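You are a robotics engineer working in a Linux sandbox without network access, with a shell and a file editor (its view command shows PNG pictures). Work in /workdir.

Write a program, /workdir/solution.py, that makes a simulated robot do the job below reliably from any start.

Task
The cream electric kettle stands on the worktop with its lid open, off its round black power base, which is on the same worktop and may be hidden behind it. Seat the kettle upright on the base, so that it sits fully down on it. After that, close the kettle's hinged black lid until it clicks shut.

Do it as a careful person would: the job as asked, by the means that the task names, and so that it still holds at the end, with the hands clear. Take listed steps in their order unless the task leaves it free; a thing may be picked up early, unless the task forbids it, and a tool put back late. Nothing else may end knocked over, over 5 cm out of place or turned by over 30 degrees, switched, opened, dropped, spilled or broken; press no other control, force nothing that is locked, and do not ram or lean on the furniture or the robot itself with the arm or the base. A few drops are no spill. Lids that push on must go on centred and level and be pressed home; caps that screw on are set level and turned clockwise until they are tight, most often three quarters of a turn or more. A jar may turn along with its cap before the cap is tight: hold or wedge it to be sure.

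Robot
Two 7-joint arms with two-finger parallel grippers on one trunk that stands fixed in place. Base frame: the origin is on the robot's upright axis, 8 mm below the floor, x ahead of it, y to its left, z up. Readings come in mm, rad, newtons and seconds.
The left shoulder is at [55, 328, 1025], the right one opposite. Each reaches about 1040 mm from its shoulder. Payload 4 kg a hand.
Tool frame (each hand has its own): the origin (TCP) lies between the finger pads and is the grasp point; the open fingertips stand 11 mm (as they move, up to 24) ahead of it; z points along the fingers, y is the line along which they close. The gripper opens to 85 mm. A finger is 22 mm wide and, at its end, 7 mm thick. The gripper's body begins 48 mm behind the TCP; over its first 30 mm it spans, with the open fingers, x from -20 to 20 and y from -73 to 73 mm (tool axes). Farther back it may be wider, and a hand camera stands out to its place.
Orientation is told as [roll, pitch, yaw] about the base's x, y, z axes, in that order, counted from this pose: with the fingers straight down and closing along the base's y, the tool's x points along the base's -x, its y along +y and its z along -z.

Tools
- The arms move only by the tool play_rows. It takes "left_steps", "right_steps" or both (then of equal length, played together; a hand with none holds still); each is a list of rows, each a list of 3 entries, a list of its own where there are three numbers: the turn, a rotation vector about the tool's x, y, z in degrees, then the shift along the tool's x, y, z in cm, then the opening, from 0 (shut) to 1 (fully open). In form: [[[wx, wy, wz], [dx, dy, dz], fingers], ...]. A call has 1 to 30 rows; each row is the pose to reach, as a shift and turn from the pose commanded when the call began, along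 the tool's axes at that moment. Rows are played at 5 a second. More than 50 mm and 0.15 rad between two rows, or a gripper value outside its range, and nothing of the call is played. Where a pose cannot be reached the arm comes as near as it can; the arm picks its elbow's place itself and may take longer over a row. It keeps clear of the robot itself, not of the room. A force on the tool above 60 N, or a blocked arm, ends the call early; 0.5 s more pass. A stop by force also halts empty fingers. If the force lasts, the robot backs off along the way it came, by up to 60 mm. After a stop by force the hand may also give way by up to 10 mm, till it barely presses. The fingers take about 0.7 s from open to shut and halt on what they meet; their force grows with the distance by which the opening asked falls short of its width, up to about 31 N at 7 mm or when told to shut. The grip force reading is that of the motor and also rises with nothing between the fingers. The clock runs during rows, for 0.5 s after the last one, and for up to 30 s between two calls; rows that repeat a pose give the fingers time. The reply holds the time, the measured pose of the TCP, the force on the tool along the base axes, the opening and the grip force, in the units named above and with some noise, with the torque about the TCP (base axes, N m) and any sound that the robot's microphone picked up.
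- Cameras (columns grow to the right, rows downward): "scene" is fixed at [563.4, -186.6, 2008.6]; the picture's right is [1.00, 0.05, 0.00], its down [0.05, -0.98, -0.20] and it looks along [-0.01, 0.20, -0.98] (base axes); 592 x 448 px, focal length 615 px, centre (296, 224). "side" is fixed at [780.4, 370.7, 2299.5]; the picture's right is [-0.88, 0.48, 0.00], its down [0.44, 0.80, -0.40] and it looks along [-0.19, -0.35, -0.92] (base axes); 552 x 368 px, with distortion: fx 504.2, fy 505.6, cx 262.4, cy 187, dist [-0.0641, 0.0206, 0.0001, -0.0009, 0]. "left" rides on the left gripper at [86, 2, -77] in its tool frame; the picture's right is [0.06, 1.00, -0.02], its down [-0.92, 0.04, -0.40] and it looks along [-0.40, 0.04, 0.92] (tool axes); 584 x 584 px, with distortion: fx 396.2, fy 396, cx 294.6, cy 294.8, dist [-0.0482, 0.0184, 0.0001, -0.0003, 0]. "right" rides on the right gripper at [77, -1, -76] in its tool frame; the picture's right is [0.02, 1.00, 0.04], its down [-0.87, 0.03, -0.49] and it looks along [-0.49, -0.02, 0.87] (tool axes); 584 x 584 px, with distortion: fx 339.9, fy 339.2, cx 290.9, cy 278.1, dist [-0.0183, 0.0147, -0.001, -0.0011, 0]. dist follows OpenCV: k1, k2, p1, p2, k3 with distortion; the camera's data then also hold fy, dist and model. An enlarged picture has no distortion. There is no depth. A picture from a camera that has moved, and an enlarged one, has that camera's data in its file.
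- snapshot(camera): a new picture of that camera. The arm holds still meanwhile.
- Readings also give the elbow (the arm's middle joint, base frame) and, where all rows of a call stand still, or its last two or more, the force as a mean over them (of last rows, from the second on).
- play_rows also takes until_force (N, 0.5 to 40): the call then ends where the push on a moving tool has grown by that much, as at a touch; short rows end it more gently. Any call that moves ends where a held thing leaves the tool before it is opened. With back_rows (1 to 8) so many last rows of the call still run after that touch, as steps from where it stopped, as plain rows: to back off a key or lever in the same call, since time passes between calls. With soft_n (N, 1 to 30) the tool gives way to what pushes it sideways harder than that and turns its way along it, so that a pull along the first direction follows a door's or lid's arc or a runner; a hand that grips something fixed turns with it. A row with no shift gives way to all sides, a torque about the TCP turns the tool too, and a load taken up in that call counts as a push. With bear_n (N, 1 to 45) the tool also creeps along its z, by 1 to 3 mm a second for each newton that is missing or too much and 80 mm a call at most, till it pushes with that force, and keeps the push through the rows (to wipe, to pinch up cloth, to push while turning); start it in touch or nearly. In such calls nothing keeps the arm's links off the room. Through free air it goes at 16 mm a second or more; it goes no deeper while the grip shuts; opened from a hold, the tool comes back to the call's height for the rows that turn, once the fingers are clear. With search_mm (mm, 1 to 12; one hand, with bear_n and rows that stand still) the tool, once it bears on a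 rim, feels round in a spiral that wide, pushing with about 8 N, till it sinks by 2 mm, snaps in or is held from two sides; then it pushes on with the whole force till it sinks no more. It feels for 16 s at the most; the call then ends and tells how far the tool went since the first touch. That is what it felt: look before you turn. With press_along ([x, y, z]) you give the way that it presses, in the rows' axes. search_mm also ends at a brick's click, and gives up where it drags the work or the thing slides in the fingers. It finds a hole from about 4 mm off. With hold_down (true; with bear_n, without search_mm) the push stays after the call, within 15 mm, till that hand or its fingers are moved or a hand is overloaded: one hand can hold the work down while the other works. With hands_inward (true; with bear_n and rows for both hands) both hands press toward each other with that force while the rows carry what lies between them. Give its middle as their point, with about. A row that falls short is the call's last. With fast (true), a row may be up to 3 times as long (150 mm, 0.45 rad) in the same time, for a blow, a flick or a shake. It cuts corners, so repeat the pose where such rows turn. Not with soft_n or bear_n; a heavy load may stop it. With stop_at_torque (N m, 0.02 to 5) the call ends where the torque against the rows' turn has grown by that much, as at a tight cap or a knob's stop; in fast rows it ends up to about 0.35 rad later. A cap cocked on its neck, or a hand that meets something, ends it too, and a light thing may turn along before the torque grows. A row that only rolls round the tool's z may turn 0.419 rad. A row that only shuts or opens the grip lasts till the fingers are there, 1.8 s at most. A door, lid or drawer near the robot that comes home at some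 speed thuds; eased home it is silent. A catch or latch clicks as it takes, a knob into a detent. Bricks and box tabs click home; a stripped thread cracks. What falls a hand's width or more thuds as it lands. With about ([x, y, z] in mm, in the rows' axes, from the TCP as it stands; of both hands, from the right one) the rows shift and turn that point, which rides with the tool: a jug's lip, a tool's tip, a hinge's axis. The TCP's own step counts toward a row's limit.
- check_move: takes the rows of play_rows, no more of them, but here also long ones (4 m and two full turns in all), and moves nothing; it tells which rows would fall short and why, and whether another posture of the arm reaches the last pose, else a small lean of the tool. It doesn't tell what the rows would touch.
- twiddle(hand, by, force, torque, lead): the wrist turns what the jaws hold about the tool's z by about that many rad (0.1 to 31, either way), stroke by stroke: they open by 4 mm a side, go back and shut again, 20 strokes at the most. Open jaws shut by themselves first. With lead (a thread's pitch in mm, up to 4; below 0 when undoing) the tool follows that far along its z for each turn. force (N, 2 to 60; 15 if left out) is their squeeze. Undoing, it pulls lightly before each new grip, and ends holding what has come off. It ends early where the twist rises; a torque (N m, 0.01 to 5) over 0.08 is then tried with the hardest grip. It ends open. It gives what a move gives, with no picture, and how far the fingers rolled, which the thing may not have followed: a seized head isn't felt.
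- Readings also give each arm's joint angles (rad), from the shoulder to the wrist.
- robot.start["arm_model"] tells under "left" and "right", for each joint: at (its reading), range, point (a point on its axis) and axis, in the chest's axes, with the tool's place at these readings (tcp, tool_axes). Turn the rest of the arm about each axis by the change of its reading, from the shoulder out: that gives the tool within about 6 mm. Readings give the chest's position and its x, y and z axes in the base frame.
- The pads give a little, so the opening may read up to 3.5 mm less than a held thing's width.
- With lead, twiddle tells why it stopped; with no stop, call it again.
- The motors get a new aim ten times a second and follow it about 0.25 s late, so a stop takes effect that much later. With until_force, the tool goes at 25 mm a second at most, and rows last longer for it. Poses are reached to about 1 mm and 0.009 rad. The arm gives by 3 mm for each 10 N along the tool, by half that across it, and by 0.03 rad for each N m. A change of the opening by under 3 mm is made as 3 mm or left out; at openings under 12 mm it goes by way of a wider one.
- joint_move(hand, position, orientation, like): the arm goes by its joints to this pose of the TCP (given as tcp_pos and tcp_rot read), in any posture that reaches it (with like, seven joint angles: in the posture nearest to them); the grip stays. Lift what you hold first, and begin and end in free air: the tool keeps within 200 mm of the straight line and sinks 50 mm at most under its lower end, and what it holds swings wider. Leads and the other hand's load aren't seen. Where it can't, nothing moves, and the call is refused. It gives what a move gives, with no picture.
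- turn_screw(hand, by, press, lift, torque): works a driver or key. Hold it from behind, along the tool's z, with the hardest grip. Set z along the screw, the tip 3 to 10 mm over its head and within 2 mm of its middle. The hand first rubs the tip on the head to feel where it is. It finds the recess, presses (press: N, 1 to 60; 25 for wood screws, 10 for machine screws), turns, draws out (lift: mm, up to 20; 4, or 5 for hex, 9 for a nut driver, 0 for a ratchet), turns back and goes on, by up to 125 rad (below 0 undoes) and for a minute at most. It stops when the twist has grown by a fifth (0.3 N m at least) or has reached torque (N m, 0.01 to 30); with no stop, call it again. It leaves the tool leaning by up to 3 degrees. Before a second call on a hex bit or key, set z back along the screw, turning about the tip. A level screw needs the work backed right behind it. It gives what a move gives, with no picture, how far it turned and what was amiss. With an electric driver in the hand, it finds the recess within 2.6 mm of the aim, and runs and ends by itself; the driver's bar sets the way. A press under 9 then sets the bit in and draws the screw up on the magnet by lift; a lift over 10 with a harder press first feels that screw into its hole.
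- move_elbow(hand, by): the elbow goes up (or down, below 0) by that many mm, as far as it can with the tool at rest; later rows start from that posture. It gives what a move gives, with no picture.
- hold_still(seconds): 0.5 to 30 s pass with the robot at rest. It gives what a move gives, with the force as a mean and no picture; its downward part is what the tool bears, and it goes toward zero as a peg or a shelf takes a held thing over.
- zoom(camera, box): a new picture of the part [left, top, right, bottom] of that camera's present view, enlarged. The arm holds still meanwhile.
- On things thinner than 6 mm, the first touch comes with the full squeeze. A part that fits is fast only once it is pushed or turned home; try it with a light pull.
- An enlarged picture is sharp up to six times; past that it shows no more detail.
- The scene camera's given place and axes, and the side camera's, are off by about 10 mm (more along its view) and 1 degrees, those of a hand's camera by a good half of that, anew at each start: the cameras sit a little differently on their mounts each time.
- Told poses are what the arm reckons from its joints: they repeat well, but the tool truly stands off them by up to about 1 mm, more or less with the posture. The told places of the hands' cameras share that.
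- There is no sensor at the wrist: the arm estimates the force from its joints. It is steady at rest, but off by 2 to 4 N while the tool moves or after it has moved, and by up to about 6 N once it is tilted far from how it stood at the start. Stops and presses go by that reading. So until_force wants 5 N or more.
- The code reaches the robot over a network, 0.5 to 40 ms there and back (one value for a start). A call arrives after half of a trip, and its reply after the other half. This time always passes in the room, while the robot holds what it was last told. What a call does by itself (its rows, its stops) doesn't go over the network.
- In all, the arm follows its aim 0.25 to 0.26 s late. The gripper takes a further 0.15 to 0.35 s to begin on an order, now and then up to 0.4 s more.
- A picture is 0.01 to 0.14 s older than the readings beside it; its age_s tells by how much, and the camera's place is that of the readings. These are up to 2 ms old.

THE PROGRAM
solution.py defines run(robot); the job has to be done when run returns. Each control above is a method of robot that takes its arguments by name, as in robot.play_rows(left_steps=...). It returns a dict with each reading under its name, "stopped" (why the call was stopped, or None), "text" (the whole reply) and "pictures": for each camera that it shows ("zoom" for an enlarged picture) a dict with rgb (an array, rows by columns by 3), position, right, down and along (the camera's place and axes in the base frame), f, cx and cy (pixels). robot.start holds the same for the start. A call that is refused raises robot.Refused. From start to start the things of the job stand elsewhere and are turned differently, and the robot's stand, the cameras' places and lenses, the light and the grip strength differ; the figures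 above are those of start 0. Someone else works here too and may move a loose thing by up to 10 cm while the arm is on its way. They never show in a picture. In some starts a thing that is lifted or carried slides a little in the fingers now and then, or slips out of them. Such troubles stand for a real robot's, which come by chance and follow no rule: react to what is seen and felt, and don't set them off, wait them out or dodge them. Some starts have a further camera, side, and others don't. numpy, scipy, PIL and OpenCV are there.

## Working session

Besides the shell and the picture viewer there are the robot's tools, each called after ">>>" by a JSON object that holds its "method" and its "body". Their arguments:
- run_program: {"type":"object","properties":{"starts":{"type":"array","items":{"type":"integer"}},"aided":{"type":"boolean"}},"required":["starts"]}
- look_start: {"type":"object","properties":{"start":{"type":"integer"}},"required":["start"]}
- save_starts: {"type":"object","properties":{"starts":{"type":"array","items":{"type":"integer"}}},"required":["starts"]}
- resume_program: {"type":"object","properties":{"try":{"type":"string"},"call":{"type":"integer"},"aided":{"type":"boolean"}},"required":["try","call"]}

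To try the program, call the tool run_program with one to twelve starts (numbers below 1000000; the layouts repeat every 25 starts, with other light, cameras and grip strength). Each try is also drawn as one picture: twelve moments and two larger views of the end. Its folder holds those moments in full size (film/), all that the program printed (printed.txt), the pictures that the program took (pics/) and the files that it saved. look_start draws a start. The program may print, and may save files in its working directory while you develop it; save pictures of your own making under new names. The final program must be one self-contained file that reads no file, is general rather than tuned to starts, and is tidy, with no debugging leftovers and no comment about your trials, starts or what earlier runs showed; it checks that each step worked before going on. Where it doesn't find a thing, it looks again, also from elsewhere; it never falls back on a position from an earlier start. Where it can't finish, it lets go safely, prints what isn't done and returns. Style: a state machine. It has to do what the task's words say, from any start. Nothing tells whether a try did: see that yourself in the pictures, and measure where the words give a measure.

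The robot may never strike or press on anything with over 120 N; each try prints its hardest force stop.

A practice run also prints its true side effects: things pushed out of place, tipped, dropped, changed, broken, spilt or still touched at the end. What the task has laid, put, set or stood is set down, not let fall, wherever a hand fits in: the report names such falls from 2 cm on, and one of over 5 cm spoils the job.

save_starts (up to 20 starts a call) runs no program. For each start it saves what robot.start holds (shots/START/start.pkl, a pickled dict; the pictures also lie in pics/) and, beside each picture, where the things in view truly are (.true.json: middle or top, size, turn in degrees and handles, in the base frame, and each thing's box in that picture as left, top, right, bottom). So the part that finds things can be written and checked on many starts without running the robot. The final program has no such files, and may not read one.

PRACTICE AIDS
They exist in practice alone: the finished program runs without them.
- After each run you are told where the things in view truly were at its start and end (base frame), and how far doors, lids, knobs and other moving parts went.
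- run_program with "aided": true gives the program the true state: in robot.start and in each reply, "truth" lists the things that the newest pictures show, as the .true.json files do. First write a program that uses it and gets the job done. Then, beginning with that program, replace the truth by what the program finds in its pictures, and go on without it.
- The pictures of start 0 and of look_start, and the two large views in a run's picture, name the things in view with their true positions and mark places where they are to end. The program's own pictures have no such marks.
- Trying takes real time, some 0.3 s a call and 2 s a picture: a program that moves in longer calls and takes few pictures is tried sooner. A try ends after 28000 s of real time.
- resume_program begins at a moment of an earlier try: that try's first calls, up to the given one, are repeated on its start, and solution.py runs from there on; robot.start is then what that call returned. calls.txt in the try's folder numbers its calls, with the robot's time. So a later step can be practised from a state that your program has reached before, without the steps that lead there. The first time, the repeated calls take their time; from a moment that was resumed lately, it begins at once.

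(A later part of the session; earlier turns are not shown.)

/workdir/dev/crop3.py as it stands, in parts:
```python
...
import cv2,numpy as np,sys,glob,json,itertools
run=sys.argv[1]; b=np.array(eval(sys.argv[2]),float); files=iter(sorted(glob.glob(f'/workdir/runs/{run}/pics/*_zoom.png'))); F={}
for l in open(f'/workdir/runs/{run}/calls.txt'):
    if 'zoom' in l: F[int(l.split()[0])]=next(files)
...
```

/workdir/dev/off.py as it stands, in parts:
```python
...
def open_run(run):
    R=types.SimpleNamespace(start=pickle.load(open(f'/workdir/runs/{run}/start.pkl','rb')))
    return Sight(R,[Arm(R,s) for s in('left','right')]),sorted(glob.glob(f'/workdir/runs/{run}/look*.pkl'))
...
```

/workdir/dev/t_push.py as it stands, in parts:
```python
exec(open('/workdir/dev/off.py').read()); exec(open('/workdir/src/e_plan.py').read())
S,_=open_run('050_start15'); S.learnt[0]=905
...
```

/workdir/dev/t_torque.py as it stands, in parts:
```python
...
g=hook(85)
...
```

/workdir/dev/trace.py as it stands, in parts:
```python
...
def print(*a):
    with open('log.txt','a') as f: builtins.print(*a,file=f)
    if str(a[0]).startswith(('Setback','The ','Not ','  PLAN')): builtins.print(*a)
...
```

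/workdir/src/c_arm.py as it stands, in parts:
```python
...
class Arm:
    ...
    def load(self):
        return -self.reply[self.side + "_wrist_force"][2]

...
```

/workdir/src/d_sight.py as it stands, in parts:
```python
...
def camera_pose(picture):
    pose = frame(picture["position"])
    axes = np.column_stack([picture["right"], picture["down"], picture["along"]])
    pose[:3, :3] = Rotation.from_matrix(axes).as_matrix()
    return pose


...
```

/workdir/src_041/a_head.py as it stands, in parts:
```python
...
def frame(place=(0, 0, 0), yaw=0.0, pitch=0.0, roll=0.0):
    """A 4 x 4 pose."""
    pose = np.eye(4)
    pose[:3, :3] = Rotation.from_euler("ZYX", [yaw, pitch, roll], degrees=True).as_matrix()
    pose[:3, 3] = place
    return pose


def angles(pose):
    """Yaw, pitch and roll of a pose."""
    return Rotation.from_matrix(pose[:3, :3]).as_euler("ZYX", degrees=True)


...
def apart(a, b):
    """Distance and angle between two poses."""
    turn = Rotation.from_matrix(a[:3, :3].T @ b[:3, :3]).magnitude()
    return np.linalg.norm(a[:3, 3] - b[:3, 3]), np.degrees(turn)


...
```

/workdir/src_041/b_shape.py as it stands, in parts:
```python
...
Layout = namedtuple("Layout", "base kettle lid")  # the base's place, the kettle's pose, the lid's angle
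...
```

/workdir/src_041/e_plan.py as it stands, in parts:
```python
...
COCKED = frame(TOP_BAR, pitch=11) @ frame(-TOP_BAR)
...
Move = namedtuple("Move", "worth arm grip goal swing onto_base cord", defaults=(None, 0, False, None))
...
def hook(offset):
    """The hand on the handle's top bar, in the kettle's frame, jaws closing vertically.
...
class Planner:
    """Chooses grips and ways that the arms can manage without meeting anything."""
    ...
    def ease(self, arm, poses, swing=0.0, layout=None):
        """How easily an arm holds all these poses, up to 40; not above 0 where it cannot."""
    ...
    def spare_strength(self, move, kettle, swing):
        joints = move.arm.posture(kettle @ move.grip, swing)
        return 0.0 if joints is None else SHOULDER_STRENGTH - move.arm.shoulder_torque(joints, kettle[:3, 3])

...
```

>>> {"method": "run_program", "body": {"starts": [913381,458388,428667,99775,991320,142313,238903,749474,514029,88343,936004,772748]}}

```text
start 913381: the program ran to its end; ended at 241 s after 167 calls; force stops 0; side effects: none; picture: runs/052_start913381/film.png
truly, at the start (base frame, mm): kettle middle [593.0, 49.0, 1010.0], turned -155.0 degrees; kettle base top [869.0, 56.0, 929.0], turned 4.0 degrees; kettle lid middle [574.0, 40.0, 1168.0], turned to 82.0 degrees (shut 0.0, open 82.0); sponge middle [605.0, 230.0, 928.0]; kettle switch middle [531.0, 127.0, 934.0], turned to 0.0 degrees (shut 0.0, open 14.0); towel warmer door middle [729.0, -365.0, 1111.0], turned to 0.0 degrees (shut 0.0, open 110.0); towel warmer switch middle [741.0, -513.0, 946.0], turned to -7.0 degrees (shut -7.0, open 7.0)
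truly, at the end (base frame, mm): kettle middle [841.0, 44.0, 1026.0], turned -157.0 degrees; kettle base top [869.0, 56.0, 929.0], turned 4.0 degrees; kettle lid middle [867.0, 54.0, 1127.0], turned to -0.0 degrees (shut 0.0, open 82.0); towel warmer door middle [729.0, -365.0, 1111.0], turned to 0.0 degrees (shut 0.0, open 110.0); sponge middle [605.0, 230.0, 928.0]
truly, parts that move: kettle lid turns from 0 (shut) to 82 (open) degrees: 82 at the start, -0 to 82 on the way, -0 at the end; kettle switch turns from 0 (shut) to 14 (open) degrees: 0 at the start, 0 to 0 on the way, 0 at the end; towel warmer door turns from 0 (shut) to 110 (open) degrees: 0 at the start, 0 to 0 on the way, 0 at the end; towel warmer switch turns from -7 (shut) to 7 (open) degrees: -7 at the start, -7 to -7 on the way, -7 at the end; tap spout turns from 0 (shut) to 60 (open) degrees: 0 at the start, 0 to 0 on the way, 0 at the end; soap dispenser pump slides from 0 (shut) to 13 (open) mm: -0 at the start, -0 to -0 on the way, -0 at the end
The kettle is seated on its base.
The lid is shut.

start 458388: the program ran to its end; ended at 489 s after 308 calls; force stops 0; side effects: none; picture: runs/052_start458388/film.png
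truly, at the start (base frame, mm): kettle middle [651.0, 84.0, 1017.0], turned 1.0 degrees; kettle base top [891.0, 67.0, 936.0], turned -172.0 degrees; kettle lid middle [673.0, 85.0, 1176.0], turned to 82.0 degrees (shut 0.0, open 82.0); towel warmer door middle [694.0, -361.0, 1118.0], turned to 0.0 degrees (shut 0.0, open 110.0); sponge middle [523.0, 265.0, 936.0]; dish cloth middle [850.0, -354.0, 1260.0], its own corners [[710.0, -224.0, 1261.0], [719.0, -484.0, 1261.0], [981.0, -479.0, 1260.0], [973.0, -219.0, 1262.0]], 100% lying open; top right counter drawer middle [713.0, -387.0, 797.0], slid to 0.0 (shut 0.0, open 475.0); kettle switch middle [677.0, -12.0, 941.0], turned to -0.0 degrees (shut 0.0, open 14.0)
truly, at the end (base frame, mm): kettle middle [862.0, 112.0, 1033.0], turned 129.0 degrees; kettle base top [878.0, 90.0, 936.0], turned 169.0 degrees; kettle lid middle [879.0, 90.0, 1134.0], turned to -0.0 degrees (shut 0.0, open 82.0); towel warmer door middle [694.0, -361.0, 1118.0], turned to 0.0 degrees (shut 0.0, open 110.0); sponge middle [523.0, 265.0, 936.0]; dish cloth middle [850.0, -354.0, 1260.0], its own corners [[710.0, -224.0, 1261.0], [719.0, -484.0, 1261.0], [981.0, -479.0, 1260.0], [973.0, -219.0, 1262.0]], 100% lying open
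truly, parts that move: kettle lid turns from 0 (shut) to 82 (open) degrees: 82 at the start, -0 to 82 on the way, -0 at the end; towel warmer door turns from 0 (shut) to 110 (open) degrees: 0 at the start, 0 to 0 on the way, 0 at the end; top right counter drawer slides from 0 (shut) to 475 (open) mm: 0 at the start, 0 to 0 on the way, 0 at the end; kettle switch turns from 0 (shut) to 14 (open) degrees: -0 at the start, -0 to -0 on the way, -0 at the end; soap dispenser pump slides from 0 (shut) to 13 (open) mm: -0 at the start, -0 to -0 on the way, -0 at the end
Setback in carry: the kettle slid too far in the hand
The kettle is seated on its base.
The lid is shut.

start 428667: the program ran to its end; ended at 255 s after 173 calls; force stops 0; side effects: none; picture: runs/052_start428667/film.png
truly, at the start (base frame, mm): kettle middle [648.0, 74.0, 1008.0], turned 25.0 degrees; kettle base top [900.0, 84.0, 926.0], turned 165.0 degrees; kettle lid middle [667.0, 84.0, 1166.0], turned to 82.0 degrees (shut 0.0, open 82.0); towel warmer door middle [733.0, -350.0, 1109.0], turned to 0.0 degrees (shut 0.0, open 110.0); sponge middle [543.0, 294.0, 926.0]; towel warmer switch middle [749.0, -498.0, 944.0], turned to -7.0 degrees (shut -7.0, open 7.0); dish cloth middle [889.0, -334.0, 1250.0], its own corners [[741.0, -213.0, 1251.0], [765.0, -472.0, 1251.0], [1027.0, -451.0, 1251.0], [1003.0, -192.0, 1253.0]], 100% lying open; top right counter drawer middle [754.0, -375.0, 788.0], slid to 0.0 (shut 0.0, open 475.0); kettle switch middle [710.0, -3.0, 932.0], turned to -0.0 degrees (shut 0.0, open 14.0)
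truly, at the end (base frame, mm): kettle middle [890.0, 110.0, 1024.0], turned 129.0 degrees; kettle base top [905.0, 88.0, 926.0], turned 161.0 degrees; kettle lid middle [907.0, 88.0, 1124.0], turned to -0.0 degrees (shut 0.0, open 82.0); towel warmer door middle [733.0, -350.0, 1109.0], turned to 0.0 degrees (shut 0.0, open 110.0); sponge middle [543.0, 294.0, 926.0]
truly, parts that move: kettle lid turns from 0 (shut) to 82 (open) degrees: 82 at the start, -0 to 82 on the way, -0 at the end; towel warmer door turns from 0 (shut) to 110 (open) degrees: 0 at the start, 0 to 0 on the way, 0 at the end; towel warmer switch turns from -7 (shut) to 7 (open) degrees: -7 at the start, -7 to -7 on the way, -7 at the end; top right counter drawer slides from 0 (shut) to 475 (open) mm: 0 at the start, 0 to 0 on the way, 0 at the end; kettle switch turns from 0 (shut) to 14 (open) degrees: -0 at the start, -0 to -0 on the way, -0 at the end; tap spout turns from 0 (shut) to 60 (open) degrees: 0 at the start, 0 to 0 on the way, 0 at the end; soap dispenser pump slides from 0 (shut) to 13 (open) mm: -0 at the start, -0 to -0 on the way, -0 at the end
The kettle is seated on its base.
The lid is shut.

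start 99775: the program ran to its end; ended at 253 s after 163 calls; force stops 0; side effects: none; picture: runs/052_start99775/film.png
truly, at the start (base frame, mm): kettle middle [597.0, -11.0, 1016.0], turned 153.0 degrees; kettle base top [841.0, -25.0, 935.0], turned -2.0 degrees; kettle lid middle [577.0, -2.0, 1174.0], turned to 82.0 degrees (shut 0.0, open 82.0); towel warmer door middle [657.0, -429.0, 1117.0], turned to 0.0 degrees (shut 0.0, open 110.0); sponge middle [597.0, 221.0, 934.0]; dish cloth middle [813.0, -434.0, 1259.0], its own corners [[683.0, -294.0, 1259.0], [673.0, -554.0, 1259.0], [935.0, -568.0, 1259.0], [946.0, -308.0, 1261.0]], 100% lying open; top right counter drawer middle [674.0, -457.0, 796.0], slid to 0.0 (shut 0.0, open 475.0); kettle switch middle [619.0, 86.0, 940.0], turned to 0.0 degrees (shut 0.0, open 14.0)
truly, at the end (base frame, mm): kettle middle [809.0, -23.0, 1032.0], turned 177.0 degrees; kettle base top [841.0, -25.0, 935.0], turned -2.0 degrees; kettle lid middle [837.0, -25.0, 1133.0], turned to -0.0 degrees (shut 0.0, open 82.0); towel warmer door middle [657.0, -429.0, 1117.0], turned to 0.0 degrees (shut 0.0, open 110.0); sponge middle [597.0, 221.0, 934.0]; dish cloth middle [813.0, -434.0, 1259.0], its own corners [[683.0, -294.0, 1259.0], [673.0, -554.0, 1259.0], [935.0, -568.0, 1259.0], [946.0, -308.0, 1261.0]], 100% lying open
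truly, parts that move: kettle lid turns from 0 (shut) to 82 (open) degrees: 82 at the start, -0 to 82 on the way, -0 at the end; towel warmer door turns from 0 (shut) to 110 (open) degrees: 0 at the start, 0 to 0 on the way, 0 at the end; top right counter drawer slides from 0 (shut) to 475 (open) mm: 0 at the start, 0 to 0 on the way, 0 at the end; kettle switch turns from 0 (shut) to 14 (open) degrees: 0 at the start, 0 to 0 on the way, 0 at the end; soap dispenser pump slides from 0 (shut) to 13 (open) mm: -0 at the start, -0 to -0 on the way, -0 at the end
The kettle is seated on its base.
The lid is shut.

start 991320: the program ran to its end; ended at 238 s after 157 calls; force stops 0; side effects: none; picture: runs/052_start991320/film.png
truly, at the start (base frame, mm): kettle middle [638.0, 74.0, 1012.0], turned 17.0 degrees; kettle base top [893.0, 82.0, 931.0], turned 19.0 degrees; kettle lid middle [659.0, 80.0, 1171.0], turned to 82.0 degrees (shut 0.0, open 82.0); sponge middle [528.0, 227.0, 931.0]; towel warmer door middle [706.0, -357.0, 1114.0], turned to 0.0 degrees (shut 0.0, open 110.0); towel warmer switch middle [713.0, -506.0, 949.0], turned to -7.0 degrees (shut -7.0, open 7.0)
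truly, at the end (base frame, mm): kettle middle [878.0, 109.0, 1028.0], turned 124.0 degrees; kettle base top [893.0, 82.0, 931.0], turned 19.0 degrees; kettle lid middle [894.0, 86.0, 1129.0], turned to -0.0 degrees (shut 0.0, open 82.0); towel warmer door middle [706.0, -357.0, 1114.0], turned to 0.0 degrees (shut 0.0, open 110.0); sponge middle [528.0, 227.0, 931.0]; dish cloth middle [862.0, -349.0, 1255.0], its own corners [[722.0, -220.0, 1256.0], [731.0, -480.0, 1256.0], [994.0, -474.0, 1256.0], [985.0, -214.0, 1257.0]], 100% lying open
truly, parts that move: kettle lid turns from 0 (shut) to 82 (open) degrees: 82 at the start, -0 to 82 on the way, -0 at the end; towel warmer door turns from 0 (shut) to 110 (open) degrees: 0 at the start, 0 to 0 on the way, 0 at the end; towel warmer switch turns from -7 (shut) to 7 (open) degrees: -7 at the start, -7 to -7 on the way, -7 at the end; tap spout turns from 0 (shut) to 60 (open) degrees: 0 at the start, 0 to 0 on the way, 0 at the end; kettle switch turns from 0 (shut) to 14 (open) degrees: -0 at the start, -0 to -0 on the way, 0 at the end; soap dispenser pump slides from 0 (shut) to 13 (open) mm: -0 at the start, -0 to -0 on the way, -0 at the end
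The kettle is seated on its base.
The lid is shut.

start 142313: the program ran to its end; ended at 287 s after 193 calls; force stops 0; side effects: none; picture: runs/052_start142313/film.png
truly, at the start (base frame, mm): kettle middle [651.0, 84.0, 1017.0], turned 1.0 degrees; kettle base top [891.0, 67.0, 936.0], turned -172.0 degrees; kettle lid middle [673.0, 85.0, 1176.0], turned to 82.0 degrees (shut 0.0, open 82.0); sponge middle [523.0, 265.0, 936.0]; towel warmer door middle [694.0, -361.0, 1118.0], turned to 0.0 degrees (shut 0.0, open 110.0); towel warmer switch middle [701.0, -510.0, 953.0], turned to -7.0 degrees (shut -7.0, open 7.0)
truly, at the end (base frame, mm): kettle middle [886.0, 106.0, 1033.0], turned 105.0 degrees; kettle base top [890.0, 77.0, 936.0], turned -180.0 degrees; kettle lid middle [892.0, 79.0, 1134.0], turned to -0.0 degrees (shut 0.0, open 82.0); towel warmer door middle [694.0, -361.0, 1118.0], turned to 0.0 degrees (shut 0.0, open 110.0); sponge middle [523.0, 265.0, 936.0]; dish cloth middle [850.0, -354.0, 1260.0], its own corners [[710.0, -224.0, 1261.0], [719.0, -484.0, 1261.0], [981.0, -479.0, 1260.0], [973.0, -219.0, 1262.0]], 100% lying open
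truly, parts that move: kettle lid turns from 0 (shut) to 82 (open) degrees: 82 at the start, -0 to 82 on the way, -0 at the end; towel warmer door turns from 0 (shut) to 110 (open) degrees: 0 at the start, 0 to 0 on the way, 0 at the end; towel warmer switch turns from -7 (shut) to 7 (open) degrees: -7 at the start, -7 to -7 on the way, -7 at the end; kettle switch turns from 0 (shut) to 14 (open) degrees: -0 at the start, -0 to -0 on the way, 0 at the end; soap dispenser pump slides from 0 (shut) to 13 (open) mm: -0 at the start, -0 to -0 on the way, -0 at the end; tap lever turns from 0 (shut) to 40 (open) degrees: 0 at the start, 0 to 0 on the way, 0 at the end
The kettle is seated on its base.
The lid is shut.

start 238903: the program ran to its end; ended at 374 s after 268 calls; force stops 0; side effects: none; picture: runs/052_start238903/film.png
truly, at the start (base frame, mm): kettle middle [672.0, -66.0, 998.0], turned -5.0 degrees; kettle base top [978.0, -108.0, 917.0], turned 71.0 degrees; kettle lid middle [693.0, -67.0, 1157.0], turned to 82.0 degrees (shut 0.0, open 82.0); towel warmer door middle [658.0, -477.0, 1099.0], turned to 0.0 degrees (shut 0.0, open 110.0); sponge middle [622.0, 172.0, 917.0]; kettle switch middle [687.0, -164.0, 922.0], turned to -0.0 degrees (shut 0.0, open 14.0); towel warmer switch middle [642.0, -625.0, 934.0], turned to -7.0 degrees (shut -7.0, open 7.0)
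truly, at the end (base frame, mm): kettle middle [961.0, -82.0, 1014.0], turned 123.0 degrees; kettle base top [978.0, -108.0, 917.0], turned 71.0 degrees; kettle lid middle [976.0, -106.0, 1115.0], turned to -0.0 degrees (shut 0.0, open 82.0); towel warmer door middle [658.0, -477.0, 1099.0], turned to 0.0 degrees (shut 0.0, open 110.0); sponge middle [622.0, 172.0, 917.0]; dish cloth middle [814.0, -495.0, 1241.0], its own corners [[696.0, -344.0, 1242.0], [664.0, -603.0, 1242.0], [924.0, -639.0, 1241.0], [957.0, -381.0, 1243.0]], 100% lying open
truly, parts that move: kettle lid turns from 0 (shut) to 82 (open) degrees: 82 at the start, -0 to 82 on the way, -0 at the end; towel warmer door turns from 0 (shut) to 110 (open) degrees: 0 at the start, 0 to 0 on the way, 0 at the end; kettle switch turns from 0 (shut) to 14 (open) degrees: -0 at the start, -0 to -0 on the way, 0 at the end; towel warmer switch turns from -7 (shut) to 7 (open) degrees: -7 at the start, -7 to -7 on the way, -7 at the end; top right counter drawer slides from 0 (shut) to 475 (open) mm: 0 at the start, 0 to 0 on the way, 0 at the end; soap dispenser pump slides from 0 (shut) to 13 (open) mm: -0 at the start, -0 to -0 on the way, -0 at the end
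The kettle is seated on its base.
The lid is shut.

start 749474: the program ran to its end; ended at 253 s after 165 calls; force stops 0; side effects: none; picture: runs/052_start749474/film.png
truly, at the start (base frame, mm): kettle middle [623.0, -48.0, 1014.0], turned -7.0 degrees; kettle base top [879.0, -80.0, 933.0], turned -2.0 degrees; kettle lid middle [645.0, -50.0, 1172.0], turned to 81.9 degrees (shut 0.0, open 82.0); towel warmer door middle [692.0, -482.0, 1115.0], turned to 0.0 degrees (shut 0.0, open 110.0); kettle switch middle [636.0, -146.0, 938.0], turned to 0.0 degrees (shut 0.0, open 14.0); sponge middle [657.0, 145.0, 932.0]
truly, at the end (base frame, mm): kettle middle [869.0, -49.0, 1030.0], turned 105.0 degrees; kettle base top [879.0, -80.0, 933.0], turned -2.0 degrees; kettle lid middle [876.0, -76.0, 1131.0], turned to -0.0 degrees (shut 0.0, open 82.0); towel warmer door middle [692.0, -482.0, 1115.0], turned to 0.0 degrees (shut 0.0, open 110.0); sponge middle [657.0, 145.0, 932.0]
truly, parts that move: kettle lid turns from 0 (shut) to 82 (open) degrees: 81.9 at the start, -0 to 81.9 on the way, -0 at the end; towel warmer door turns from 0 (shut) to 110 (open) degrees: 0 at the start, 0 to 0 on the way, 0 at the end; kettle switch turns from 0 (shut) to 14 (open) degrees: 0 at the start, 0 to 0 on the way, 0 at the end; tap spout turns from 0 (shut) to 60 (open) degrees: 0 at the start, 0 to 0 on the way, 0 at the end; soap dispenser pump slides from 0 (shut) to 13 (open) mm: -0 at the start, -0 to -0 on the way, -0 at the end
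The kettle is seated on its base.
The lid is shut.

start 514029: the program ran to its end; ended at 239 s after 167 calls; force stops 0; side effects: none; picture: runs/052_start514029/film.png
truly, at the start (base frame, mm): kettle middle [581.0, 1.0, 1001.0], turned -165.0 degrees; kettle base top [846.0, -22.0, 919.0], turned 1.0 degrees; kettle lid middle [560.0, -6.0, 1159.0], turned to 82.0 degrees (shut 0.0, open 82.0); sponge middle [541.0, 171.0, 919.0]; towel warmer door middle [680.0, -434.0, 1102.0], turned to 0.0 degrees (shut 0.0, open 110.0); kettle switch middle [533.0, 88.0, 925.0], turned to 0.0 degrees (shut 0.0, open 14.0)
truly, at the end (base frame, mm): kettle middle [816.0, -31.0, 1017.0], turned -165.0 degrees; kettle base top [846.0, -22.0, 919.0], turned 1.0 degrees; kettle lid middle [844.0, -24.0, 1118.0], turned to -0.0 degrees (shut 0.0, open 82.0); towel warmer door middle [680.0, -434.0, 1102.0], turned to 0.0 degrees (shut 0.0, open 110.0); sponge middle [541.0, 171.0, 919.0]; dish cloth middle [837.0, -432.0, 1244.0], its own corners [[701.0, -298.0, 1244.0], [701.0, -558.0, 1244.0], [964.0, -561.0, 1244.0], [964.0, -301.0, 1246.0]], 100% lying open
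truly, parts that move: kettle lid turns from 0 (shut) to 82 (open) degrees: 82 at the start, -0 to 82 on the way, -0 at the end; towel warmer door turns from 0 (shut) to 110 (open) degrees: 0 at the start, 0 to 0 on the way, 0 at the end; kettle switch turns from 0 (shut) to 14 (open) degrees: 0 at the start, 0 to 0 on the way, 0 at the end; tap spout turns from 0 (shut) to 60 (open) degrees: 0 at the start, 0 to 0 on the way, 0 at the end; soap dispenser pump slides from 0 (shut) to 13 (open) mm: -0 at the start, -0 to -0 on the way, -0 at the end
The kettle is seated on its base.
The lid is shut.

start 88343: the program ran to its end; ended at 264 s after 146 calls; force stops 0; side effects: none; picture: runs/052_start88343/film.png
truly, at the start (base frame, mm): kettle middle [658.0, 0.0, 1013.0], turned -3.0 degrees; kettle base top [898.0, -24.0, 931.0], turned 154.0 degrees; kettle lid middle [680.0, 0.0, 1171.0], turned to 82.0 degrees (shut 0.0, open 82.0); towel warmer door middle [672.0, -436.0, 1114.0], turned to 0.0 degrees (shut 0.0, open 110.0); sponge middle [651.0, 209.0, 931.0]; kettle switch middle [678.0, -97.0, 937.0], turned to -0.0 degrees (shut 0.0, open 14.0)
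truly, at the end (base frame, mm): kettle middle [890.0, 6.0, 1029.0], turned 106.0 degrees; kettle lid middle [897.0, -21.0, 1129.0], turned to -0.0 degrees (shut 0.0, open 82.0); towel warmer door middle [672.0, -436.0, 1114.0], turned to 0.0 degrees (shut 0.0, open 110.0); sponge middle [651.0, 209.0, 931.0]; dish cloth middle [828.0, -443.0, 1255.0], its own corners [[701.0, -301.0, 1256.0], [685.0, -561.0, 1256.0], [948.0, -580.0, 1256.0], [963.0, -320.0, 1258.0]], 100% lying open
truly, parts that move: kettle lid turns from 0 (shut) to 82 (open) degrees: 82 at the start, -0 to 82 on the way, -0 at the end; towel warmer door turns from 0 (shut) to 110 (open) degrees: 0 at the start, 0 to 0 on the way, 0 at the end; kettle switch turns from 0 (shut) to 14 (open) degrees: -0 at the start, -0 to -0 on the way, 0 at the end; tap spout turns from 0 (shut) to 60 (open) degrees: 0 at the start, 0 to 0 on the way, 0 at the end; top right counter drawer slides from 0 (shut) to 475 (open) mm: 0 at the start, 0 to 0 on the way, 0 at the end; towel warmer switch turns from -7 (shut) to 7 (open) degrees: -7 at the start, -7 to -7 on the way, -7 at the end; soap dispenser pump slides from 0 (shut) to 14 (open) mm: -0 at the start, -0 to -0 on the way, -0 at the end; tap lever turns from 0 (shut) to 40 (open) degrees: 0 at the start, 0 to 0 on the way, 0 at the end
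The kettle is seated on its base.
The lid is shut.

start 936004: the program ran to its end; ended at 239 s after 162 calls; force stops 0; side effects: none; picture: runs/052_start936004/film.png
truly, at the start (base frame, mm): kettle middle [581.0, 1.0, 1001.0], turned -165.0 degrees; kettle base top [846.0, -22.0, 919.0], turned 1.0 degrees; kettle lid middle [560.0, -6.0, 1159.0], turned to 82.0 degrees (shut 0.0, open 82.0); towel warmer door middle [680.0, -434.0, 1102.0], turned to 0.0 degrees (shut 0.0, open 110.0); sponge middle [541.0, 171.0, 919.0]; kettle switch middle [533.0, 88.0, 925.0], turned to 0.0 degrees (shut 0.0, open 14.0); towel warmer switch middle [683.0, -583.0, 937.0], turned to -7.0 degrees (shut -7.0, open 7.0); dish cloth middle [837.0, -432.0, 1244.0], its own corners [[701.0, -298.0, 1244.0], [701.0, -558.0, 1244.0], [964.0, -561.0, 1244.0], [964.0, -301.0, 1246.0]], 100% lying open; top right counter drawer middle [699.0, -461.0, 781.0], slid to 0.0 (shut 0.0, open 475.0)
truly, at the end (base frame, mm): kettle middle [815.0, -31.0, 1017.0], turned -165.0 degrees; kettle base top [846.0, -22.0, 919.0], turned 1.0 degrees; kettle lid middle [842.0, -24.0, 1118.0], turned to -0.0 degrees (shut 0.0, open 82.0); towel warmer door middle [680.0, -434.0, 1102.0], turned to 0.0 degrees (shut 0.0, open 110.0); sponge middle [541.0, 171.0, 919.0]; dish cloth middle [837.0, -432.0, 1244.0], its own corners [[701.0, -298.0, 1244.0], [701.0, -558.0, 1244.0], [964.0, -561.0, 1244.0], [964.0, -301.0, 1246.0]], 100% lying open
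truly, parts that move: kettle lid turns from 0 (shut) to 82 (open) degrees: 82 at the start, -0 to 82 on the way, -0 at the end; towel warmer door turns from 0 (shut) to 110 (open) degrees: 0 at the start, 0 to 0 on the way, 0 at the end; kettle switch turns from 0 (shut) to 14 (open) degrees: 0 at the start, 0 to 0 on the way, 0 at the end; towel warmer switch turns from -7 (shut) to 7 (open) degrees: -7 at the start, -7 to -7 on the way, -7 at the end; top right counter drawer slides from 0 (shut) to 475 (open) mm: 0 at the start, 0 to 0 on the way, 0 at the end; soap dispenser pump slides from 0 (shut) to 13 (open) mm: -0 at the start, -0 to -0 on the way, -0 at the end
The kettle is seated on its base.
The lid is shut.

start 772748: the program ran to its end; ended at 255 s after 155 calls; force stops 0; side effects: none; picture: runs/052_start772748/film.png
truly, at the start (base frame, mm): kettle middle [581.0, -120.0, 1011.0], turned -145.0 degrees; kettle base top [833.0, -145.0, 929.0], turned -7.0 degrees; kettle lid middle [564.0, -133.0, 1169.0], turned to 82.0 degrees (shut 0.0, open 82.0); towel warmer door middle [613.0, -531.0, 1112.0], turned to 0.0 degrees (shut 0.0, open 110.0); sponge middle [581.0, 118.0, 929.0]; kettle switch middle [506.0, -55.0, 935.0], turned to -0.0 degrees (shut 0.0, open 14.0)
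truly, at the end (base frame, mm): kettle middle [823.0, -161.0, 1027.0], turned -156.0 degrees; kettle base top [850.0, -147.0, 929.0], turned -9.0 degrees; kettle lid middle [849.0, -151.0, 1128.0], turned to -0.0 degrees (shut 0.0, open 82.0); towel warmer door middle [613.0, -531.0, 1112.0], turned to 0.0 degrees (shut 0.0, open 110.0); sponge middle [581.0, 118.0, 929.0]; dish cloth middle [769.0, -550.0, 1254.0], its own corners [[652.0, -399.0, 1254.0], [618.0, -657.0, 1254.0], [878.0, -695.0, 1254.0], [912.0, -437.0, 1256.0]], 100% lying open
truly, parts that move: kettle lid turns from 0 (shut) to 82 (open) degrees: 82 at the start, -0 to 82 on the way, -0 at the end; towel warmer door turns from 0 (shut) to 110 (open) degrees: 0 at the start, 0 to 0 on the way, 0 at the end; kettle switch turns from 0 (shut) to 14 (open) degrees: -0 at the start, -0 to -0 on the way, 0 at the end; soap dispenser pump slides from 0 (shut) to 13 (open) mm: -0 at the start, -0 to -0 on the way, -0 at the end
The kettle is seated on its base.
The lid is shut.
```

>>> {"method": "save_starts", "body": {"starts": [772748,458388]}}

```text
shots/772748: start.pkl, pics/000_scene.true.json, pics/000_right.true.json, pics/000_left.true.json, pics/000_side.true.json
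shots/458388: start.pkl, pics/000_scene.true.json, pics/000_right.true.json, pics/000_left.true.json, pics/000_side.true.json
```

```bash
cd /workdir && export OMP_NUM_THREADS=1; (python3 dev/t_clean.py 052_start458388 ../shots/458388 280 2>&1 | sed -E 's/\[\[[0-9, ()]*\]\]//' | grep -v "^     " | cut -c1-130 > /tmp/a.txt &) ; python3 dev/t_clean.py 052_start772748 ../shots/772748 115 2>&1 | sed -E 's/\[\[[0-9, ()]*\]\]//' | cut -c1-150; sleep 45; cat /tmp/a.txt
```

```text
12 4 True 2  base [ 839.2 -150.8  909.4] ket [ 612.3 -106.3  909.4] [-145.    0.    0.] lid 82
22 4 True 2  base [ 833.2 -145.3  912.7] ket [ 606.6 -101.3  912.7] [-144.6    0.     0. ] lid 82
36 4 True 2  base [ 832.6 -145.1  912.7] ket [ 606.4 -101.3  912.7] [-144.7    0.     0. ] lid 82
45 4 True 2  base [ 832.5 -145.   912.8] ket [ 606.3 -101.2  912.8] [-144.6    0.     0. ] lid 82
50 4 True 2  base [ 832.5 -144.9  912.8] ket [ 606.2 -101.1  912.8] [-144.5    0.     0. ] lid 82
55 4 True 2  base [ 832.5 -145.   912.8] ket [ 606.3 -101.   912.8] [-144.6    0.     0. ] lid 82
60 4 True 2  base [ 832.4 -144.9  912.9] ket [ 606.2 -101.   912.9] [-144.5    0.     0. ] lid 82
68 4 True 2  base [ 832.4 -144.9  912.8] ket [609.4 -98.6 928.6] [-144.2    1.     0.1] lid 82
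73 8 True 12  base [ 832.7 -145.1  912.8] ket [ 600.5 -102.4  941.9] [-140.4   -5.4    1.3] lid 82
     expected base [ 832.4 -144.9  912.8] ket [ 607.8 -100.1  948.2] [-144.2   -0.6   -0.2] lid 82
        [(343, 386), (217, 423), (136, 224)] base [ 832.5 -145.1  912.8] ket [ 589.4 -116.3  935.7] [-140.6  -10.2    1.9] lid 79
        [(343, 386), (215, 422), (135, 225)] base [ 832.5 -145.1  912.8] ket [ 589.4 -116.3  935.7] [-140.6  -10.2    1.9] lid 79
        [(351, 407), (85, 450), (14, 228)] base [ 832.5 -145.   912.8] ket [ 607.7 -101.4  946.6] [-142.6   -0.2    0.8] lid 83
        [(349, 390), (203, 422), (15, 216)] base [ 832.5 -145.   912.8] ket [ 590.8 -114.8  936.6] [-140.3   -8.8    2. ] lid 96
82 4 True 2  base [ 832.6 -145.1  912.8] ket [ 600.7 -102.6  949.3] [-140.6   -0.2   -0.1] lid 82
87 4 True 4  base [ 848.  -147.   912.8] ket [ 682.7 -122.   936.9] [-144.   -10.3   -4.2] lid 3
92 4 True 4  base [ 850.  -147.   912.8] ket [ 686.7 -123.8  951.2] [-142.5    0.3    2.1] lid 3
97 4 True 4  base [ 850.1 -147.   912.8] ket [ 769.4 -136.8  950. ] [-148.7    0.3    0.9] lid 3
103 4 True 4  base [ 849.8 -147.   912.8] ket [ 850.3 -147.9  949.8] [-155.7   -0.1    0.5] lid 3
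108 4 True 4  base [ 849.8 -146.9  912.9] ket [ 851.6 -147.9  929.4] [-156.     0.4    0.3] lid 3
11 4 True 2  base [893.   70.2 920.1] ket [620.2  86.9 920.1] [0.6 0.  0. ] lid 82
21 4 True 2  base [891.3  66.  918.8] ket [619.4  83.1 918.8] [0.7 0.  0. ] lid 82
35 4 True 2  base [891.4  65.7 918.5] ket [619.8  83.2 918.5] [0.6 0.  0. ] lid 81
48 8 True 14  base [891.2  65.7 918.6] ket [568.2 107.3 918.6] [1.3 0.  0. ] lid 82
58 4 True 2  base [891.3  65.9 918.7] ket [568.3 107.6 918.7] [1.2 0.  0. ] lid 81
63 4 True 2  base [891.4  65.9 918.7] ket [568.3 107.6 918.7] [1.2 0.  0. ] lid 81
68 4 True 2  base [891.4  65.9 918.8] ket [568.2 107.5 918.8] [1.2 0.  0. ] lid 81
76 4 True 2  base [891.4  66.  918.7] ket [566.3 107.2 932. ] [ 1.3  0.3 -0.2] lid 82
81 4 True 2  base [891.4  66.  918.7] ket [565.5 106.4 955.7] [ 1.2  0.3 -0.2] lid 81
86 4 True 2  base [891.4  66.  918.7] ket [650.   88.9 956.5] [36.   0.6  0.8] lid 81
91 4 True 2  base [891.4  66.2 918.7] ket [726.7  63.5 960. ] [71.5  2.6  3.3] lid 81
96 4 True 2  base [891.3  66.1 918.7] ket [794.3  35.8 959.5] [86.8  2.9  0.9] lid 81
101 4 True 2  base [891.1  66.2 918.7] ket [829.2  50.1 955.4] [105.6  -0.4  -0.5] lid 82
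107 4 True 2  base [890.8  66.1 918.7] ket [912.3  23.5 942.5] [104.7  -0.8   0.3] lid 82
112 4 True 2  base [890.8  66.1 918.7] ket [911.4  24.1 942.7] [104.6  -0.9   0.4] lid 82
123 4 True 18  base [877.5  79.9 918.8] ket [672.4  86.2 919.1] [115.1  -0.2  -0. ] lid 82
135 4 True 2  base [877.2  80.  918.7] ket [672.1  86.2 918.9] [115.   -0.2   0.1] lid 82
145 4 True 2  base [877.2  79.7 918.7] ket [672.2  86.1 919. ] [115.   -0.2   0.1] lid 82
159 4 True 2  base [877.3  79.4 918.5] ket [672.3  85.9 919.2] [115.   -0.2   0.1] lid 82
170 4 True 2  base [877.2  79.4 918.4] ket [672.3  85.8 918.7] [115.1  -0.2   0. ] lid 82
175 4 True 2  base [877.1  79.4 918.5] ket [672.2  85.7 918.7] [115.   -0.2   0. ] lid 82
180 4 True 2  base [877.   79.5 918.5] ket [672.2  85.8 918.6] [115.   -0.2   0. ] lid 83
185 4 True 2  base [877.   79.5 918.5] ket [672.4  85.8 918.4] [115.   -0.3   0. ] lid 83
190 4 True 2  base [877.   79.5 918.6] ket [672.2  85.9 918.5] [114.9  -0.3  -0. ] lid 83
198 4 True 2  base [877.   79.5 918.6] ket [673.2  83.7 931.1] [114.5   0.6  -0.2] lid 83
203 4 True 2  base [877.   79.4 918.6] ket [674.4  83.  957.1] [114.4   0.6  -0.3] lid 83
208 4 True 2  base [877.   79.4 918.6] ket [742.3  41.2 956.5] [122.9  -0.    0.2] lid 82
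213 4 True 2  base [876.9  79.5 918.6] ket [812.3  -1.5 954.2] [131.3  -0.7  -0.9] lid 83
222 4 True 2  base [877.   79.5 918.6] ket [891.7  42.9 954.7] [131.6  -0.4  -0.2] lid 83
227 4 True 2  base [877.1  79.4 918.6] ket [892.1  43.8 945.5] [131.4   3.3   0.5] lid 83
232 4 True 2  base [877.5  79.7 918.6] ket [888.3  59.  944.3] [130.6   3.3  -0.4] lid 82
237 4 True 2  base [878.   83.  918.7] ket [883.   73.1 944.6] [130.1   3.3  -0.5] lid 83
242 4 True 2  base [876.9  87.7 918.7] ket [880.9  83.3 944.9] [130.3   3.6  -0.4] lid 83
247 4 True 2  base [876.3  89.5 918.7] ket [880.   87.4 937.2] [130.2   0.9  -1.6] lid 82
255 4 True 2  base [877.4  89.7 918.8] ket [881.2  86.7 935. ] [129.1  -0.1  -0. ] lid 82
265 4 True 2  base [877.6  90.  918.8] ket [881.2  86.6 934.9] [129.1  -0.1  -0. ] lid 82
270 4 True 2  base [877.8  89.9 918.8] ket [881.4  86.5 935.1] [129.1  -0.1  -0. ] lid 82
275 4 True 2  base [877.9  90.1 919. ] ket [881.5  86.7 935.2] [129.2  -0.   -0.1] lid 82
```

```bash
cd /workdir && export OMP_NUM_THREADS=1; sed -n '100,123p' runs/052_start458388/calls.txt | grep -v zoom | cut -c1-150; cat > dev/t_str.py <<'EOF'
exec(open('/workdir/dev/off.py').read()); exec(open('/workdir/src/e_plan.py').read())
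run='052_start458388'; S,_=open_run('../shots/458388'); S.learnt[0]=918.7
files=iter(sorted(glob.glob(f'/workdir/runs/{run}/pics/*_zoom.png'))); F={}
for l in open(f'/workdir/runs/{run}/calls.txt'):
    if 'zoom' in l: F[int(l.split()[0])]=next(files)
S.layout=S.first=Layout(np.array([891.,66,918.7]),frame((620,83,918.7),1),82); P=Planner(S.arms,S)
arm,m=S.mounts['left']; k=list(S.cameras).index('left')
for call,K in ((81,frame((565.5,106.4,955.7),1.2,.3,-.2)),(91,frame((726.7,63.5,960),71.5,2.6,3.3)),(96,frame((794.3,35.8,959.5),86.8,2.9,.9)),(101,frame((829.2,50.1,955.4),105.6,-.4,-.5)),(107,frame((912.3,23.5,942.5),104.7,-.8,.3))):
    h=camera_pose(json.load(open(F[call+k][:-3]+'json')))@np.linalg.inv(m); g=np.linalg.inv(K)@h
    mv=Move(1,arm,g); print(call,'grip',g[:3,3],angles(g),np.array(apart(g,COCKED@hook(94))))
    for yaw in (87,96,105,114):
        hover=frame((912,24,956),yaw); print('    ',yaw,[(sw,round(float(P.spare_strength(mv,hover,sw)),1),round(P.ease(arm,[hover@g],sw))) for sw in (0,30,45,60,-45)])
EOF
python3 dev/t_str.py; cat dev/t_torque.py | head -20 | cut -c1-220
```

```text
100 196.6 s play_rows
105 199.4 s joint_move
106 201.8 s play_rows
111 203.7 s play_rows
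116 206.3 s play_rows
117 212.2 s play_rows
118 215.9 s play_rows
119 217.4 s play_rows
120 220.3 s play_rows
121 221.8 s play_rows
122 226.6 s play_rows
81 grip [ 88.5   5.  179.7] [ -86.1    0.8 -100.3] [0.8 0.7]
     87 [(0, 0.1, 40), (30, 1.8, 40), (45, 2.9, 40), (60, 3.7, 37), (-45, 1.0, 40)]
     96 [(0, 0.0, 40), (30, 2.1, 40), (45, 3.2, 40), (60, 4.0, 11), (-45, 0.2, 40)]
     105 [(0, -0.3, 40), (30, 1.7, 40), (45, 2.8, 40), (60, 3.6, 40), (-45, -0.7, 40)]
     114 [(0, -0.9, 5), (30, 0.8, 5), (45, 1.7, 5), (60, 2.3, 5), (-45, -1.7, 5)]
91 grip [ 88.9   4.1 179.4] [-87.5  -2.5 -97.8] [1.4 4.8]
     87 [(0, -0.0, 38), (30, 1.7, 38), (45, 2.7, 38), (60, 3.5, 38), (-45, 1.0, 38)]
     96 [(0, -0.0, 40), (30, 2.0, 40), (45, 3.2, 40), (60, 4.0, 28), (-45, 0.3, 40)]
     105 [(0, -0.3, 40), (30, 1.8, 40), (45, 2.9, 40), (60, 3.7, 40), (-45, -0.6, 40)]
     114 [(0, -0.8, 20), (30, 0.9, 20), (45, 1.9, 20), (60, 2.7, 20), (-45, -1.6, 20)]
96 grip [ 89.5   2.1 180.3] [-69.5  -4.6 -94.9] [ 3.5 18.6]
     87 [(0, -1.5, 40), (30, 0.2, 40), (45, 1.1, 40), (60, 1.8, 40), (-45, -1.7, 40)]
     96 [(0, -1.9, 39), (30, -0.5, 39), (45, 0.3, 39), (60, 0.9, 38), (-45, -2.5, 39)]
     105 [(0, -2.6, -50), (30, -1.7, -50), (45, -1.2, -50), (60, -0.8, -50), (-45, -3.3, -50)]
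     114 [(0, 0.0, 0), (30, 0.0, 0), (45, 0.0, 0), (60, 0.0, 0), (-45, 0.0, 0)]
101 grip [ 90.4   1.6 179.2] [-69.8  -4.4 -95.4] [ 4.2 18.2]
     87 [(0, -1.5, 40), (30, 0.2, 40), (45, 1.1, 40), (60, 1.9, 40), (-45, -1.7, 40)]
     96 [(0, -1.9, 40), (30, -0.4, 40), (45, 0.4, 40), (60, 1.0, 40), (-45, -2.5, 40)]
     105 [(0, -2.6, -46), (30, -1.6, -46), (45, -1.1, -46), (60, -0.6, -46), (-45, -3.3, -46)]
     114 [(0, 0.0, 0), (30, 0.0, 0), (45, 0.0, 0), (60, 0.0, 0), (-45, 0.0, 0)]
107 grip [ 90.5   1.9 179.7] [-69.5  -4.2 -95.4] [ 4.1 18.3]
     87 [(0, -1.5, 40), (30, 0.2, 40), (45, 1.1, 40), (60, 1.8, 40), (-45, -1.7, 40)]
     96 [(0, -1.9, 40), (30, -0.5, 40), (45, 0.3, 40), (60, 1.0, 40), (-45, -2.5, 40)]
     105 [(0, -2.6, -48), (30, -1.6, -48), (45, -1.1, -48), (60, -0.7, -48), (-45, -3.3, -48)]
     114 [(0, 0.0, 0), (30, 0.0, 0), (45, 0.0, 0), (60, 0.0, 0), (-45, 0.0, 0)]
import pickle,types,json,glob
exec(''.join(open('/workdir/src/%s.py'%n).read() for n in ('a_head','b_shape','c_arm','e_plan')))
R=types.SimpleNamespace(start=pickle.load(open('/workdir/shots/3/start.pkl','rb')))
A=Arm(R,'right'); L=Arm(R,'left')
g=hook(85)
for q in ([0.576, 0.855, 0.19, 1.288, -0.548, -0.585, 1.892],[0.559, 0.885, 0.197, 1.22, -0.548, -0.545, 1.895],[0.541, 0.916, 0.206, 1.152, -0.552, -0.503, 1.897],[0.473, 1.0, 0.157, 1.023, -0.492, -0.469, 1.885]):
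    q=np.array(q);h=A.forward(q)[0]; print(A.shoulder_torque(q,(h@np.linalg.inv(g))[:3,3]))
for base in ([978,-108,939],[943,23,952],[911,-56,958],[870,13,944]):
  print(base)
  for B in (A,L):
    for sw in (0,-45,45,-70,70,-90,90):
        res=[]
        for off in (70,-70,85,-85):
            for yaw in range(75,286,5):
                k=frame(base,yaw); p=k@hook(off)
                if B.spare_reach(p)<20: continue
                q=B.posture(p,sw)
                if q is not None: res.append((round(B.shoulder_torque(q,k[:3,3]),2),off,yaw,q.round(2).tolist(),B.forward(q)[1][[3,5]].round().tolist()))
        if res: print(B.side,sw,min(res))
```

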